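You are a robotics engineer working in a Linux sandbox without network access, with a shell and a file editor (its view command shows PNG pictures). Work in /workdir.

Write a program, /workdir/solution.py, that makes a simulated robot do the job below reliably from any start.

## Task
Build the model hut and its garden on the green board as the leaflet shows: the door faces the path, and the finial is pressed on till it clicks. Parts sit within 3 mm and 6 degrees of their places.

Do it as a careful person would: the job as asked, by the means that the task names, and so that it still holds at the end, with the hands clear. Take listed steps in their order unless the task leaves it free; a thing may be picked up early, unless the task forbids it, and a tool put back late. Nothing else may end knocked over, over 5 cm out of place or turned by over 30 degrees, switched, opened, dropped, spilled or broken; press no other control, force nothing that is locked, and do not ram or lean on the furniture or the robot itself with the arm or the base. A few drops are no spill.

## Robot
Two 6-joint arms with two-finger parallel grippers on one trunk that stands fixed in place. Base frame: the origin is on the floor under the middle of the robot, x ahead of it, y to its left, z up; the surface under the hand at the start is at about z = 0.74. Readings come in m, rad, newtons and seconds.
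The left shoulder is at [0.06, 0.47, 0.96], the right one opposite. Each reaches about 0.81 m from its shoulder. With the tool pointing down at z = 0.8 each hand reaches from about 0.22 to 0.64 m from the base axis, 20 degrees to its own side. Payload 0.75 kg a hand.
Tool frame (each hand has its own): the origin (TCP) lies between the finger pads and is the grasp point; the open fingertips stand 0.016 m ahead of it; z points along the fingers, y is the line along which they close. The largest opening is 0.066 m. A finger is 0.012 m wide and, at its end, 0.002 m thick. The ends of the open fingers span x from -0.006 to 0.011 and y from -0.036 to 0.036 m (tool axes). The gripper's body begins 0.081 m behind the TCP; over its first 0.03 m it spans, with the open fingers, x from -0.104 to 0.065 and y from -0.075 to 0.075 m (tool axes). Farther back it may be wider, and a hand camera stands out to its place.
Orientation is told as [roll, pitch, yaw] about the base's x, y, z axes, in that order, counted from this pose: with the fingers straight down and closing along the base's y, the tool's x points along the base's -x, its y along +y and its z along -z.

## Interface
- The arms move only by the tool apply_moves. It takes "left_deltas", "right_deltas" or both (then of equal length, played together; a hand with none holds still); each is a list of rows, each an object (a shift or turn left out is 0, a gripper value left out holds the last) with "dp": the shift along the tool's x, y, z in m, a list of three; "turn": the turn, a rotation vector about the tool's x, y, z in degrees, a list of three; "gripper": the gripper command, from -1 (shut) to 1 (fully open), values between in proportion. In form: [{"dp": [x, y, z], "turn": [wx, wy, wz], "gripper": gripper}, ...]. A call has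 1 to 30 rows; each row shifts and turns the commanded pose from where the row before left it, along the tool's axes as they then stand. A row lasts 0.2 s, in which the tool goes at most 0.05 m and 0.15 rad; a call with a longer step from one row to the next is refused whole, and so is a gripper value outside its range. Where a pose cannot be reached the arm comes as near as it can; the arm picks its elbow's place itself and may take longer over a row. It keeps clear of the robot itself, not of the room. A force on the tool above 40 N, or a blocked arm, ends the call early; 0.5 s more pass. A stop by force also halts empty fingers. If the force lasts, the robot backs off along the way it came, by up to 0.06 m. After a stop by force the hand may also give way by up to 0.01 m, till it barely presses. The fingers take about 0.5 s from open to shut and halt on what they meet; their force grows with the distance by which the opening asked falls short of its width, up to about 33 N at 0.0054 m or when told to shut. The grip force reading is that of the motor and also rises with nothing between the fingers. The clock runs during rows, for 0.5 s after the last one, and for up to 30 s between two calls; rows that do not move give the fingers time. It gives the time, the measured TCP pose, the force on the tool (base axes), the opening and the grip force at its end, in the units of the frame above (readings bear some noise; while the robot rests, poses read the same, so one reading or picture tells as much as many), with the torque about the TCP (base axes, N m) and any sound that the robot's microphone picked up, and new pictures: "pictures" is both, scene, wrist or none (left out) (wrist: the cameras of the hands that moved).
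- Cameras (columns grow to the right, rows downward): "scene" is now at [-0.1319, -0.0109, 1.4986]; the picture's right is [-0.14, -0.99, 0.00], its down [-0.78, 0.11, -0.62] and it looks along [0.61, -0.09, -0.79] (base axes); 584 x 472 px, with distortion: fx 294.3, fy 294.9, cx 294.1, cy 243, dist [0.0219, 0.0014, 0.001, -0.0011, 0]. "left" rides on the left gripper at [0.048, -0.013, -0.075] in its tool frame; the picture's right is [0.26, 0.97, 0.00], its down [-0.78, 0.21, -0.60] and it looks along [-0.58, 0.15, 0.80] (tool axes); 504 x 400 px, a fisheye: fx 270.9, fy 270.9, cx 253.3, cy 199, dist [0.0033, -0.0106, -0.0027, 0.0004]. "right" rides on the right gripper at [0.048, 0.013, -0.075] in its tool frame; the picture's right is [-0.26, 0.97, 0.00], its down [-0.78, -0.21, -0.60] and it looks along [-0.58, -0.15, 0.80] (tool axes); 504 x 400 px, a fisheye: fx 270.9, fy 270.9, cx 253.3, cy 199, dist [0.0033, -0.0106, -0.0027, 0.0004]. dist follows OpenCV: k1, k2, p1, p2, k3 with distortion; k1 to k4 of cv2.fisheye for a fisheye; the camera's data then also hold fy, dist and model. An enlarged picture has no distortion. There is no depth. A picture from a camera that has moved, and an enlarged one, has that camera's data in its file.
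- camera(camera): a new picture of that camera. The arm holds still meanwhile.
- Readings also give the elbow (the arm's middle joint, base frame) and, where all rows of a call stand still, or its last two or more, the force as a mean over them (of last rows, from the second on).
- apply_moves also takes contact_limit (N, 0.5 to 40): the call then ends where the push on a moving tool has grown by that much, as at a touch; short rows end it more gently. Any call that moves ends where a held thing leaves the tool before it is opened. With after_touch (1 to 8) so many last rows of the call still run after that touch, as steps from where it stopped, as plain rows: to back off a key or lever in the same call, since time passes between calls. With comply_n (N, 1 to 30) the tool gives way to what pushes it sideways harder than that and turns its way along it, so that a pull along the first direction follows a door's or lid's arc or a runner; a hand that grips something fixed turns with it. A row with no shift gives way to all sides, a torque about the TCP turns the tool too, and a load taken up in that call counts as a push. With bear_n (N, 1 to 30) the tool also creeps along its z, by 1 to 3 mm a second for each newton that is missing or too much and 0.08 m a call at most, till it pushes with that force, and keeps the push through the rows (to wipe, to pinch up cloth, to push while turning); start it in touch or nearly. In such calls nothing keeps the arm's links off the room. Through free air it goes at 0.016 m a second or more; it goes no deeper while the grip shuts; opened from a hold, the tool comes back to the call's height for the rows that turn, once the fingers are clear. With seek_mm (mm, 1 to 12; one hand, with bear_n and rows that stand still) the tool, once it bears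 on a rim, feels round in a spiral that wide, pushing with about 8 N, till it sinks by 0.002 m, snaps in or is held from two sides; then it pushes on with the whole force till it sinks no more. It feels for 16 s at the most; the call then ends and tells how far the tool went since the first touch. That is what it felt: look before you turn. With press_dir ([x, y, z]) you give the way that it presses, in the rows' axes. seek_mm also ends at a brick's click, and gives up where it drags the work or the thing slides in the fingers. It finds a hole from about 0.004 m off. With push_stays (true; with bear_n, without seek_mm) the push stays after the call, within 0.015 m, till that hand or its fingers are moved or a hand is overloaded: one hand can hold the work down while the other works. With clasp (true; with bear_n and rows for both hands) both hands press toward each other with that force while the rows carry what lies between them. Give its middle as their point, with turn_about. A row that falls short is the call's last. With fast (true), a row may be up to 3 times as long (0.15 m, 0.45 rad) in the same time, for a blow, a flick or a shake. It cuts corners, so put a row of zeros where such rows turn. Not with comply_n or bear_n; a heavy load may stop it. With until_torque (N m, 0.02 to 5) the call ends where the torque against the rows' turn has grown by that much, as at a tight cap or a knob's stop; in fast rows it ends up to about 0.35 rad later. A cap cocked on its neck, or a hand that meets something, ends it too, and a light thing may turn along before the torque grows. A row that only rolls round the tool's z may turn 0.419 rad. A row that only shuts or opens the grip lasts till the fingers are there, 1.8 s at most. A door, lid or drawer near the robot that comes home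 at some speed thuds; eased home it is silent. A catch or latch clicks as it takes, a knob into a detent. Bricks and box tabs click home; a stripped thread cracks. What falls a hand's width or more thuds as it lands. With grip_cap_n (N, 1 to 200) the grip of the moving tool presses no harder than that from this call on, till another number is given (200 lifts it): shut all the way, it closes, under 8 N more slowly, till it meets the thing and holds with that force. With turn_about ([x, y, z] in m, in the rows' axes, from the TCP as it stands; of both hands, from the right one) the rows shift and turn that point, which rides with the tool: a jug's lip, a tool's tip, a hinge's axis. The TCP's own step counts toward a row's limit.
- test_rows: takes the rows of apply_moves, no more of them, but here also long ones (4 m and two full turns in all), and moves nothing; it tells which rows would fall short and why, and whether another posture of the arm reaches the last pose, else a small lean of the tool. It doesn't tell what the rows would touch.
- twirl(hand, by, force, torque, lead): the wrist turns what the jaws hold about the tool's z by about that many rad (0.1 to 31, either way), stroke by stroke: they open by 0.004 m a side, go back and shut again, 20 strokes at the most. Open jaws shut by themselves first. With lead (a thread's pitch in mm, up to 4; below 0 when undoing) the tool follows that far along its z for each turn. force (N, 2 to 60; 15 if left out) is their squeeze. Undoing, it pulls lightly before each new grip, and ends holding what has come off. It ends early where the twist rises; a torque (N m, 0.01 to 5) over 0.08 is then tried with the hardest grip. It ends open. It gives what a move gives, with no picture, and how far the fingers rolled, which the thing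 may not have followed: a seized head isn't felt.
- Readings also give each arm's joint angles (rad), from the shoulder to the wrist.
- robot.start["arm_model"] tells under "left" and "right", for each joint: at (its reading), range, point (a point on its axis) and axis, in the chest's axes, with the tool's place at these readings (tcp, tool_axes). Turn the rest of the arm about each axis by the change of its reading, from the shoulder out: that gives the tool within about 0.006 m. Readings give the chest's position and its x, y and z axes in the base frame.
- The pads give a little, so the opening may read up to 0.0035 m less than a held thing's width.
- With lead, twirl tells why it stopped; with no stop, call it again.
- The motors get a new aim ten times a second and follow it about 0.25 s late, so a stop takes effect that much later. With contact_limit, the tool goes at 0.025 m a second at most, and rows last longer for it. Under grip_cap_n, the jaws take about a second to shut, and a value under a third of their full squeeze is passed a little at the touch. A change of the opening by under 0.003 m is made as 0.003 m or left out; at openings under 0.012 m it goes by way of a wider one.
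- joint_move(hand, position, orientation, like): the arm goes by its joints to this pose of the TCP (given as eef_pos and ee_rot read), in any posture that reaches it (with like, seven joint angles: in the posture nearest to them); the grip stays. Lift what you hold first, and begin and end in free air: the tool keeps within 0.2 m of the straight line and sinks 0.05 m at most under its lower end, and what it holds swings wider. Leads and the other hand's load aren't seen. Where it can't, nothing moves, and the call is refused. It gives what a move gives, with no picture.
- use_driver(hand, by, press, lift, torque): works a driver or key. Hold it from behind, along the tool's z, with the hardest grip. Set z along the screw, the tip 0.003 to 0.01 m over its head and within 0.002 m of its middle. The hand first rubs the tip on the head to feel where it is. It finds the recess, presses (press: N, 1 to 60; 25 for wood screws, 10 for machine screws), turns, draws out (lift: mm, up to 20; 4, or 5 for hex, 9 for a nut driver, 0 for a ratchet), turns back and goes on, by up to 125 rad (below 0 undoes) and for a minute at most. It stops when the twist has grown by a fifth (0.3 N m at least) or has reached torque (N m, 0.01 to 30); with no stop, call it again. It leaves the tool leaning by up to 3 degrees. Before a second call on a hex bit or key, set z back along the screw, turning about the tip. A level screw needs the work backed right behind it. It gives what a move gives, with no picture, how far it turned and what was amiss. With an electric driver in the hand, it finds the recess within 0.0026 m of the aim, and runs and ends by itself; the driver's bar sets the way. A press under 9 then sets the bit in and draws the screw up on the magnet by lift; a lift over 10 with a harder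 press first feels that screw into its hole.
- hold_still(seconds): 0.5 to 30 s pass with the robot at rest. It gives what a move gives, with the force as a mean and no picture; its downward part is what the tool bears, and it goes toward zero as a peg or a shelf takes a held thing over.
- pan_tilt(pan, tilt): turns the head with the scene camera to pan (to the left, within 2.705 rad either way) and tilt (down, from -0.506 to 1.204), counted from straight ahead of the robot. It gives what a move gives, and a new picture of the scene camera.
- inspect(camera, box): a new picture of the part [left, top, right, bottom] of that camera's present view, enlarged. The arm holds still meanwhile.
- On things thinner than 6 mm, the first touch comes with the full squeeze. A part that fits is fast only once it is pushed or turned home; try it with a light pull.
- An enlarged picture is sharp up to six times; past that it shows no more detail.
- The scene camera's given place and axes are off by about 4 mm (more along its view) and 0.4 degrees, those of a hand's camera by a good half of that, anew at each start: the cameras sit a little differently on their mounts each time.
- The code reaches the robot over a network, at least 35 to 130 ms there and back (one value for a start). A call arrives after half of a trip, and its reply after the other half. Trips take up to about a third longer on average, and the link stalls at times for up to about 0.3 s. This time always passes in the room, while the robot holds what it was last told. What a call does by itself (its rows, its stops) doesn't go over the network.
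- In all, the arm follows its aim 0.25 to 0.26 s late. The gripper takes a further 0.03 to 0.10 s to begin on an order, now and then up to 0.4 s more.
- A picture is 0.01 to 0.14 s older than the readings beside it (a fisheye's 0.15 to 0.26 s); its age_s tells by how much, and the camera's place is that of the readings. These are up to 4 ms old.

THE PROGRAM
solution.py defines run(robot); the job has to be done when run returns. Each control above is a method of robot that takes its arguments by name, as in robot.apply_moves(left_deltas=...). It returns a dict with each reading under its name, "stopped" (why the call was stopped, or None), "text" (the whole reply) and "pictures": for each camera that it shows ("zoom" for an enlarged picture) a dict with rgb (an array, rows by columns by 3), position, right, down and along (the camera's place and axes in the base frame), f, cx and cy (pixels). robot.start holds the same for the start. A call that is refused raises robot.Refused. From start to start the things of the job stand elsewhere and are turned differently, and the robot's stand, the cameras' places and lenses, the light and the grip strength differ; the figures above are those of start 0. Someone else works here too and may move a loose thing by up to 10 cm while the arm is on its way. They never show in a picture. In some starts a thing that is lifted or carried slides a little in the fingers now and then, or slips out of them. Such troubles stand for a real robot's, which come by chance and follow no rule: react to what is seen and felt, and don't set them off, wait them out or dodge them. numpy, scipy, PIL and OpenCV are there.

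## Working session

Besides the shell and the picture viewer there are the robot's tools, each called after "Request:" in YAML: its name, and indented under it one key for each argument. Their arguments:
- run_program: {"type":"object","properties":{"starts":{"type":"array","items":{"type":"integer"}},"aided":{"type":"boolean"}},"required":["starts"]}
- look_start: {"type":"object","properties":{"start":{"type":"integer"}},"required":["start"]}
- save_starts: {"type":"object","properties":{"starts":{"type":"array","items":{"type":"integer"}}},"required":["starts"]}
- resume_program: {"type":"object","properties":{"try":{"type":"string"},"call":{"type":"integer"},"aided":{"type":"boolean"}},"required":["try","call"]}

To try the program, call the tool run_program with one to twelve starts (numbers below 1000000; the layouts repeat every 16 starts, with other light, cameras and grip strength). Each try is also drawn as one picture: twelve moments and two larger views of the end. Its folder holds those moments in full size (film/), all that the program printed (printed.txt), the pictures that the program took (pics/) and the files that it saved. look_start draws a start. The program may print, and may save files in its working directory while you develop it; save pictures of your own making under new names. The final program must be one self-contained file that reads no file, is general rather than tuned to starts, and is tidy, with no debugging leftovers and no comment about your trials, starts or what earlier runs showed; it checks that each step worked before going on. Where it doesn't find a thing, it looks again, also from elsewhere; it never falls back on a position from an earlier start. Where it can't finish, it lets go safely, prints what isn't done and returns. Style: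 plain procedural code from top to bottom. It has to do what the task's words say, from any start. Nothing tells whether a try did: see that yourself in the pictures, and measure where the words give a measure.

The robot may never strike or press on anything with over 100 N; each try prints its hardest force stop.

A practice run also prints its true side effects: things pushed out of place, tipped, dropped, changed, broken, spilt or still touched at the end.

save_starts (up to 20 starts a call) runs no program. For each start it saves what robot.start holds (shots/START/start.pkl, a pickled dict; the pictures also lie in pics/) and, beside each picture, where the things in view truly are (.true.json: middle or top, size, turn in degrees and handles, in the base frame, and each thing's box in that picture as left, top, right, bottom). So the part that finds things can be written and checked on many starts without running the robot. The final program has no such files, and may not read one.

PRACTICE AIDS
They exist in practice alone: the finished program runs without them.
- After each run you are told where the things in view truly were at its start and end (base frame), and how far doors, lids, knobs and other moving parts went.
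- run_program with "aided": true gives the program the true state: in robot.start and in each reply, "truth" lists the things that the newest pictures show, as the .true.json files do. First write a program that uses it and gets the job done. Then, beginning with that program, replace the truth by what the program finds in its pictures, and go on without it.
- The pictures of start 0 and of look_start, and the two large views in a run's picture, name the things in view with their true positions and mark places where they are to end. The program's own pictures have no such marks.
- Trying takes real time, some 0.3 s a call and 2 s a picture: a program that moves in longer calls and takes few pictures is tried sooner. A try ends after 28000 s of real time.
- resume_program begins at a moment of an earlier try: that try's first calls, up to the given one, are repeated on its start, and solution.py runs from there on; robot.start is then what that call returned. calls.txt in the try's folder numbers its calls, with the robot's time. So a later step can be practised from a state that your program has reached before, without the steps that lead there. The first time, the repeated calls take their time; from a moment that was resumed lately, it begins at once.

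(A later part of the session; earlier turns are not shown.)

View /workdir/dev/end_047.png

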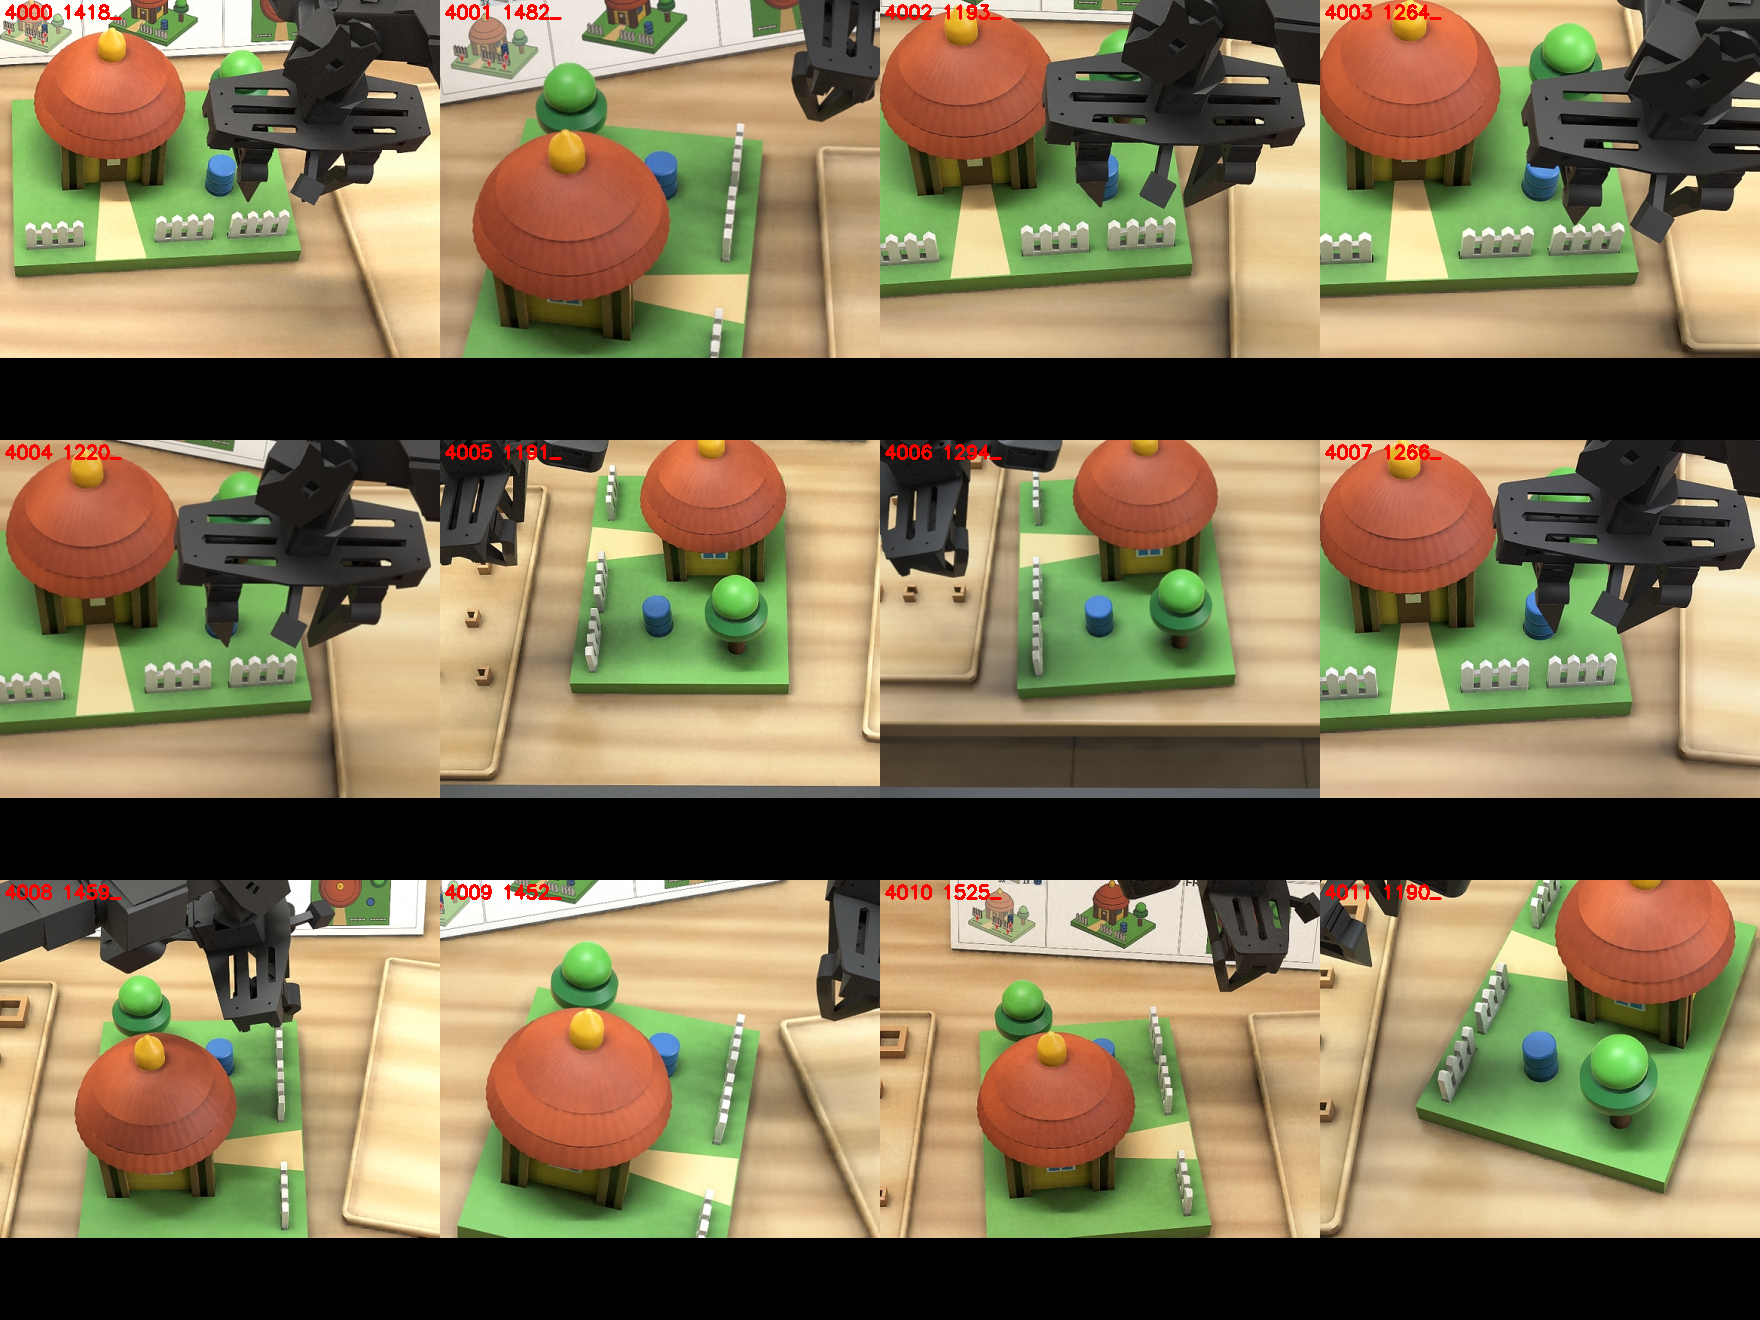

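```bash
cd /workdir; cat > dev/chk047.py <<'EOF'
import numpy as np
# true end poses as told by the run: board (x,y,deg); posts, walls, roofs, tree, barrel, fences (x,y[,deg])
D={
4000:((440,-47,-86),dict(post=[(427,25,-86),(503,30,3),(432,-51,-86),(508,-46,-176)],wall=[(471,-49,4)],door=[(429,-14,-86)],roof=[(467,-10),(467,-11),(467,-11)],tree=[(497,-134)]*3,barrel=[(422,-115)],fence=[(355,40,94),(362,-77,94)])),
4001:((452,8,-8),dict(post=[(379,10,-98),(390,86,-98),(454,0,-9)],wall=[(384,48,-99)],door=[(417,5,-8)],roof=[(422,43)]*3,tree=[(548,47)]*3,barrel=[(514,-23)],fence=[(350,-59,-8),(465,-75,172),(532,-85,-8)])),
4002:((430,54,-85),dict(post=[(416,127,-175),(422,50,-85),(498,57,95)],wall=[(461,54,4)],door=[(418,88,-85)],roof=[(457,92)]*3,tree=[(488,-31)]*3,barrel=[(413,-13)],fence=[(343,139,95),(352,23,95),(357,-43,-85)])),
4003:((376,-59,-87),dict(post=[(365,14,-88),(440,17,92),(368,-62,3),(445,-59,-87)],wall=[(407,-60,1)],door=[(366,-24,-88)],roof=[(403,-23)]*3,tree=[(432,-146),(431,-147),(432,-147)],barrel=[(357,-126)],fence=[(292,30,93),(298,-88,93)])),
4004:((426,34,-85),dict(post=[(412,106,-175),(418,30,-85),(494,36,95)],wall=[(456,34,4)],door=[(415,68,-85)],roof=[(454,71),(453,72),(452,71)],tree=[(485,-51)]*3,barrel=[(409,-34)],fence=[(338,120,-85),(348,2,95),(354,-65,-85)])),
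4005:((441,64,-180),dict(post=[(514,-4,0),(438,72,-91),(438,-3,0)],wall=[(476,-4,0),(438,34,-90)],door=[(476,73,-180)],roof=[(476,36),(476,36),(477,35)],tree=[(351,12),(350,12),(351,13)],barrel=[(375,87)],fence=[(532,144,0),(416,144,0)])),
4006:((447,38,-175),dict(post=[(525,-24,-86),(444,46,-85),(449,-30,-175)],wall=[(488,-27,-175),(447,8,-85)],door=[(481,49,-175)],roof=[(485,11),(485,12),(485,11)],tree=[(361,-21),(361,-21),(361,-22)],barrel=[(380,54)],fence=[(532,125,5),(415,116,5)])),
4007:((480,10,-86),dict(post=[(468,83,-86),(543,88,-86),(472,7,-176),(548,12,-86)],wall=[(510,9,3)],door=[(470,45,-87)],roof=[(508,48),(507,48),(507,48)],tree=[(538,-76),(538,-76),(538,-77)],barrel=[(463,-58)],fence=[(395,97,-86),(402,-20,94)])),
4008:((416,61,1),dict(post=[(344,52,-179),(342,129,-179),(419,53,-89)],wall=[(343,91,-89)],door=[(382,52,0)],roof=[(380,92),(381,92),(381,91)],tree=[(505,114),(505,115),(506,114)],barrel=[(482,41)],fence=[(325,-20,1),(442,-18,-179),(509,-17,1)])),
4009:((423,-109,-15),dict(post=[(350,-98,-15),(371,-25,-15),(424,-117,-105)],wall=[(361,-62,-106)],door=[(387,-108,-14)],roof=[(397,-70),(397,-70),(398,-71)],tree=[(524,-82),(524,-81),(524,-82)],barrel=[(481,-148)],fence=[(314,-163,-15),(427,-193,165),(491,-210,-15)])),
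4010:((456,9,6),dict(post=[(384,-7,-84),(377,69,-85),(460,1,-84)],wall=[(380,31,-84)],door=[(423,-4,6)],roof=[(418,34),(418,35),(418,36)],tree=[(540,69)]*3,barrel=[(523,-7)],fence=[(373,-80,-174),(489,-68,-175),(556,-62,6)])),
4011:((412,40,161),dict(post=[(460,-48,-18),(412,49,71),(387,-24,-19)],wall=[(424,-36,-18),(399,12,-108)],door=[(447,36,161)],roof=[(436,1),(435,1),(435,1)],tree=[(310,19),(311,20),(310,19)],barrel=[(357,81)],fence=[(525,86,-18),(414,123,-19)])),
}
H=np.array([-35,30.])
S=dict(post=[H+(a,b) for a in(-38,38) for b in(-38,38)],wall=[H+(38,0),H+(-38,0),H+(0,38)],door=[H+(0,-38)],roof=[H],tree=[(90,52)],barrel=[(66,-22)],fence=[(-92,-80),(25,-80),(92,-80)])
for s,(b,P) in D.items():
    a=np.radians(b[2]); R=np.array([[np.cos(a),np.sin(a)],[-np.sin(a),np.cos(a)]]); out=[]; turn=0
    for k,v in P.items():
        e=[np.linalg.norm(np.array(S[k])-R@(np.array(p[:2])-b[:2]),axis=1).min() for p in v]
        out.append('%s %.1f'%(k,max(e)))
        turn=max([turn]+[abs((p[2]-b[2]+45)%90-45) for p in v if len(p)>2])
    print(s,' '.join(out),'| worst turn',turn)
EOF
python3 dev/chk047.py
```

```text
4000 post 0.8 wall 1.4 door 1.5 roof 1.1 tree 1.4 barrel 0.9 fence 1.5 | worst turn 1
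4001 post 1.0 wall 0.2 door 0.8 roof 0.6 tree 0.4 barrel 0.3 fence 1.0 | worst turn 1
4002 post 1.0 wall 0.9 door 1.0 roof 0.5 tree 1.7 barrel 1.1 fence 2.1 | worst turn 1
4003 post 1.1 wall 1.0 door 0.5 roof 1.2 tree 1.8 barrel 0.5 fence 1.5 | worst turn 2
4004 post 0.9 wall 0.4 door 0.2 roof 1.3 tree 0.7 barrel 0.9 fence 1.4 | worst turn 1
4005 post 1.0 wall 0.0 door 1.0 roof 2.0 tree 1.0 barrel 1.0 fence 1.0 | worst turn 1
4006 post 0.9 wall 0.4 door 0.2 roof 1.0 tree 1.1 barrel 0.7 fence 0.8 | worst turn 1
4007 post 1.3 wall 0.2 door 0.8 roof 1.1 tree 0.9 barrel 0.7 fence 1.5 | worst turn 1
4008 post 1.3 wall 1.4 door 0.9 roof 1.7 tree 1.1 barrel 0.9 fence 0.7 | worst turn 1
4009 post 1.1 wall 1.1 door 0.4 roof 1.0 tree 1.2 barrel 0.7 fence 0.8 | worst turn 1
4010 post 0.7 wall 0.3 door 1.7 roof 1.2 tree 1.1 barrel 1.4 fence 1.1 | worst turn 1
4011 post 1.1 wall 1.1 door 0.7 roof 1.0 tree 1.1 barrel 1.3 fence 0.9 | worst turn 1
```

```bash
cd /workdir; rm -rf runs/047_*/pics; cp solution.py /tmp/solution_final_047.py; grep -n '"""\|# ' solution.py | grep -v -- '-----' | sed -n '22,200p' | cut -c1-150; grep -n "print(" solution.py; grep -niE "trial|start [0-9]|layout|debug|todo|earlier run|practice" solution.py
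```

```text
407:    """How far each joint's aim leads it, as the motors' torques tell; they are reported as a damped wrench."""
420:    """One finger, its tip at y from the middle."""
440:    """The palm and both fingers, each with its pose in the tool's frame."""
453:    """How far a thing may be off along and about its own axes (mm, degrees), turning about a point of it."""
460:    """Gives a thing six places in the covariance of all that is estimated."""
477:    """Believes a thing anew to be at pose T in a parent."""
484:    """How each estimated value moves a thing, as the shift and turn that it gives the room's origin."""
496:    """From now on the thing rides on the parent."""
509:    """Sets all estimates a step away from a snapshot."""
531:    """Takes in a new reading of a tool's pose. What the joint offsets leave unexplained fades with the way gone."""
543:    """An arm's readings are off by an offset in each joint; its camera sits a little off its given place."""
576:    """Camera coordinates to the picture plane, with the lens's distortion."""
633:    """Masks the outline of these points, grown by so many pixels."""
665:    """A new picture of a camera; with a point, an enlarged one of what lies within a radius of it."""
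688:    """For each ray: the distance to the first solid, its stuff and its normal there."""
736:    """Points on a solid's edges and outline: rows of (point, tangent, one normal, the other normal)."""
768:    """The things that may show in a view."""
778:    """The edges of the things that this view should show, with the change of colour across each."""
828:    """Where the edge points lie in the picture, and how each column of the spread moves them."""
842:    """From 0 to 1: how well the change of colour found across an edge suits the one expected, shade allowed for."""
850:    """Seeks each edge across its expected place; gives the offsets in pixels and how sure each is.
851:    An edge that doesn't show the expected colours counts only with the weight any_edge."""
872:    """From 0 to 1 for each spot: how well a blurred picture shows the expected change of colour there."""
883:    """Random search, coarse to fine, for the step that lays the colour edges best on the pictures."""
925:    """Moves the estimates till the edges of the things lie on the pictures, and notes for each thing
926:    how many of its colour edges were in sight and what share was found. Keeps the result only if the needed show."""
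1001:    """The ways in which a thing may stand upright on the table."""
1008:    """The ways in which a roof or a crown may lean on an edge, each with its lowest point on the table."""
1016:    """How far above the table the surface lies at these places: a tray's floor or the lawn."""
1026:    """Tells whether a thing can be at a pose, given where the others are."""
1035:    """Slides a thing over a disc of the table in each stance; gives its likeliest poses, the best first."""
1071:    """Seeks a thing around a spot, upright first. Each likely pose is checked in an enlarged picture."""
1095:    """Joint angles with the elbow no straighter than it goes. The wrist stays on its line from the shoulder."""
1100:    """The readings at which the hand will truly be at a pose."""
1117:    """Runs rows and lets the arm come to rest; tells whether the rows ran to their end."""
1131:    """Rows that take the aim through these joint angles, at most pace mm a row; None is a pause."""
1152:    """Takes the joints through a path of readings, aiming ahead by what sag and friction hold back."""
1164:    """Readings along the straight way between two poses of the hand."""
1171:    """The shift of a point of the hand and the turn that would bring the hand to the goal, in the room's axes."""
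1180:    """Shifts a point of the hand by a little. The step is the one that is likeliest to do it, given how far each joint
1182:    push is the force with which the point is to bear on what is under it."""
1208:    """The shapes that the arm has to keep clear of, each with the inverse of its pose."""
1217:    """The least gap that pieces riding on a hand leave to the table, the robot and the obstacles, over its poses."""
1237:    """Goes to a pose by the lowest way that keeps clear of all that is known."""
1261:    """Readings with the hand straight above where it is at q, or swung up from the shoulder if that is out of reach."""
1282:    """A hand's turn: fingers leaning by tilt towards a heading, rolled about their own axis."""
1287:    """Takes a hand to where its camera looks at a spot on the table; tells whether it found such a place."""
1301:# For each kind of part: the heading of the line along which the fingers close, the width there,
1302:# the height at which the fingers cross the part's axis, and the lowest height that they reach.
1309:EASY, HARDEST = 2.5, 20.0  # costs of a plan
1313:    """The poses of a hand that holds such a part, in the part's frame, with the width held and a cost."""
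1323:    """All poses in which a part looks the same as at T."""
1338:    """What it costs that the hand at T comes near other things, or hides the part at its pose from the scene camera."""
1352:    """The cheapest of a part's poses [(cost of reach, pose), ...] for a hand that holds it so."""
1362:    """The poses that are like T, by the cost of reach. The hand comes straight down, so it has to close level."""
1369:    """The best way to take a part from one pose to another: (cost, arm, the hand's pose in the part's frame, width)."""
1389:    """A map of the lawn, a pixel for each mm, that is set where there is no hole or edge nearby."""
1397:    """How near each tray comes to the robot; so far there is table for certain."""
1402:    """The poses in which a part can stand free: on the lawn, in a tray or on the table between the trays.
1403:    Those that both arms reach best come first."""
1428:    """A spot where a part is left to be taken anew, by the other hand as a rule, and the plan to bring it there."""
1444:    """A kind of part, what it is set on, its pose there and how deep it goes in.
1445:    Its home is where it belongs on the board or tray, wherever the parts under it have got to."""
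1455:    """The leaflet's steps in their order."""
1488:    """Allows for a thing having slid on what it stands on (mm, degrees)."""
1493:    """Allows for the held part having slid between the pads (mm, degrees)."""
1500:    """Believes a part to be in its seat, give or take the play that it has there."""
1506:    """Allows for what a touch at this step's seat does to the board and to the parts nearby."""
1514:    """Looks at a spot with the hand's camera and the scene camera; tells whether the part and the base are there.
1515:    While they match the pictures poorly, they are sought again as if they had moved farther."""
1545:    """Creeps up or down till a point of the hand is a height above where the goal has it, keeping over the goal."""
1557:    """Creeps sideways till a point of the hand is over where the goal has it."""
1570:    """Brings the hand over the goal. It comes from higher up and a little rolled, so that all joints are under way."""
1592:    """Closes the hand on a part, if that is found about where it was believed to be."""
1620:    """Draws the held part straight up out of whatever it stands in."""
1629:    """The part's pose where it begins to enter. Posts that guide it count as they really stand."""
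1642:    """Looks whether the held part has moved in the fingers. If it hasn't, the belief stays as it was."""
1658:    """Comes down softly on the mouth and goes on towards home, pressing a little harder while the part doesn't move.
1660:    It ends just short of the bottom, for a push on that would drag the work sideways. Gives the way that is left."""
1685:    """How far a part's foot is beside its home and above it, and by how much the part is turned or leans."""
1696:# Where a part is tried, in mm along and across the hand camera's line of sight; along it the pictures tell least.
1701:    """Tells whether the last look showed the posts beside a seat, as far as they were in sight."""
1706:    """Holds the part over its mouth and looks at both; tells whether they are seen."""
1720:    """Brings the held part into its seat. If it sticks on the way, it is lifted and tried again a little aside."""
1744:    """A thin part that is to stand free may tip against a finger. It is gripped and let go till it stays upright."""
1755:    """Opens the fingers, takes the hand up and looks whether the part and the posts beside it sit as they should."""
1772:    """Of the ways in which the held part may be turned in its seat, the one that suits the hand best, if any does."""
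1781:    """Takes the held part to its place; tells whether it sits there."""
1797:    """An arm and its hand's pose in the finial's frame, with a fingertip on either shoulder of the cone.
1798:    An arm yields towards its own shoulder when it pushes, so the fingers close along that line and can't slide off."""
1811:    """Presses on the finial, harder and harder, till it clicks."""
1838:    """The roofs have play on the walls, and the press may have shifted them; they are moved back by the finial."""
1864:    """Tells whether a camera sees a thing about where it is believed to be."""
1876:    """Finds a thing again: first around where it was, with the scene camera and with a hand's, then all over."""
1897:    """Looks at a built-in part from close by, at its broad side if a hand gets there; tells whether it is seen."""
1910:    """Checks the board and all that is built on it, from close by where in doubt and at the end.
1911:    A part that is not in its seat any more counts as still to do."""
1936:    """Takes a hand away after a failure. A part that has slipped out of it is taken to lie below."""
1950:    """Lowers the held part, whichever way up it is, onto the clearest spot within easy reach, and lets go."""
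1966:    """Stands the held part where it was packed or on a free spot, so that the hand is empty."""
1992:    """Finds the board, the trays with their parts and the leaflet.
1993:    For what isn't seen ahead, the head turns aside, and then the hands look from above."""
2014:    """Looks at the board and at the arm's own tray from several sides, which tells how its readings are off.
2015:    If the board has been moved meanwhile, the pictures don't agree, and it begins again."""
2034:SLIDE_ERROR = np.array([6.0, 0.0, 0.0]) * MM  # a slide may end this much short of its goal, or beyond it
2035:IN_PLACE = 0.044  # so far from its berth the board may be left
2039:    """The world as it would be with the board at T and so many steps done."""
2047:    """What it would cost to set in the part of a step if the board lay at T; infinite from the bound on."""
2063:# Where the board can be pinched, between two holes or between a hole and its edge:
2064:# the middle, the heading of the line along which the fingers close, the width and a cost.
2070:    """Poses of a hand that pinches the board, in the board's frame, with the width held and a cost."""
2078:    """Poses of a hand with its fingertips against the edge that is behind when the board goes this way."""
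2089:    """The arm, the grip and its width that suit best for sliding the board to a pose, if any do."""
2102:    """The arm, the grip, its width and the goal for pushing the board back to near its berth."""
2111:    """Tells whether the board would be out of place at T, with no way to push it back once all is built."""
2117:    """If a seat is hard to reach, a pose of the board that makes it easier. It is as near the berth as may be,
2118:    or at least where the board can be pushed back from once all is built."""
2142:    """Moves the hand, and the board with it. The aim is then set on by what the hand lags, unless that is too much."""
2156:    """Slides the board to where the hands reach all its seats, unless they do already."""
2175:    """Pushes the board back to near where it was drawn from."""
2203:    """A part of this kind that isn't built in yet; one that is already out of its tray comes first."""
2214:    """Moves a part of the step's kind to its seat or, if no hand can do that well, to a spot where it is taken anew."""
2247:    """Does the leaflet's steps in their order, as far as they can be done."""
2282:    print('Not done: ' + ', '.join(missing) if missing else 'The hut and its garden are built.')
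```

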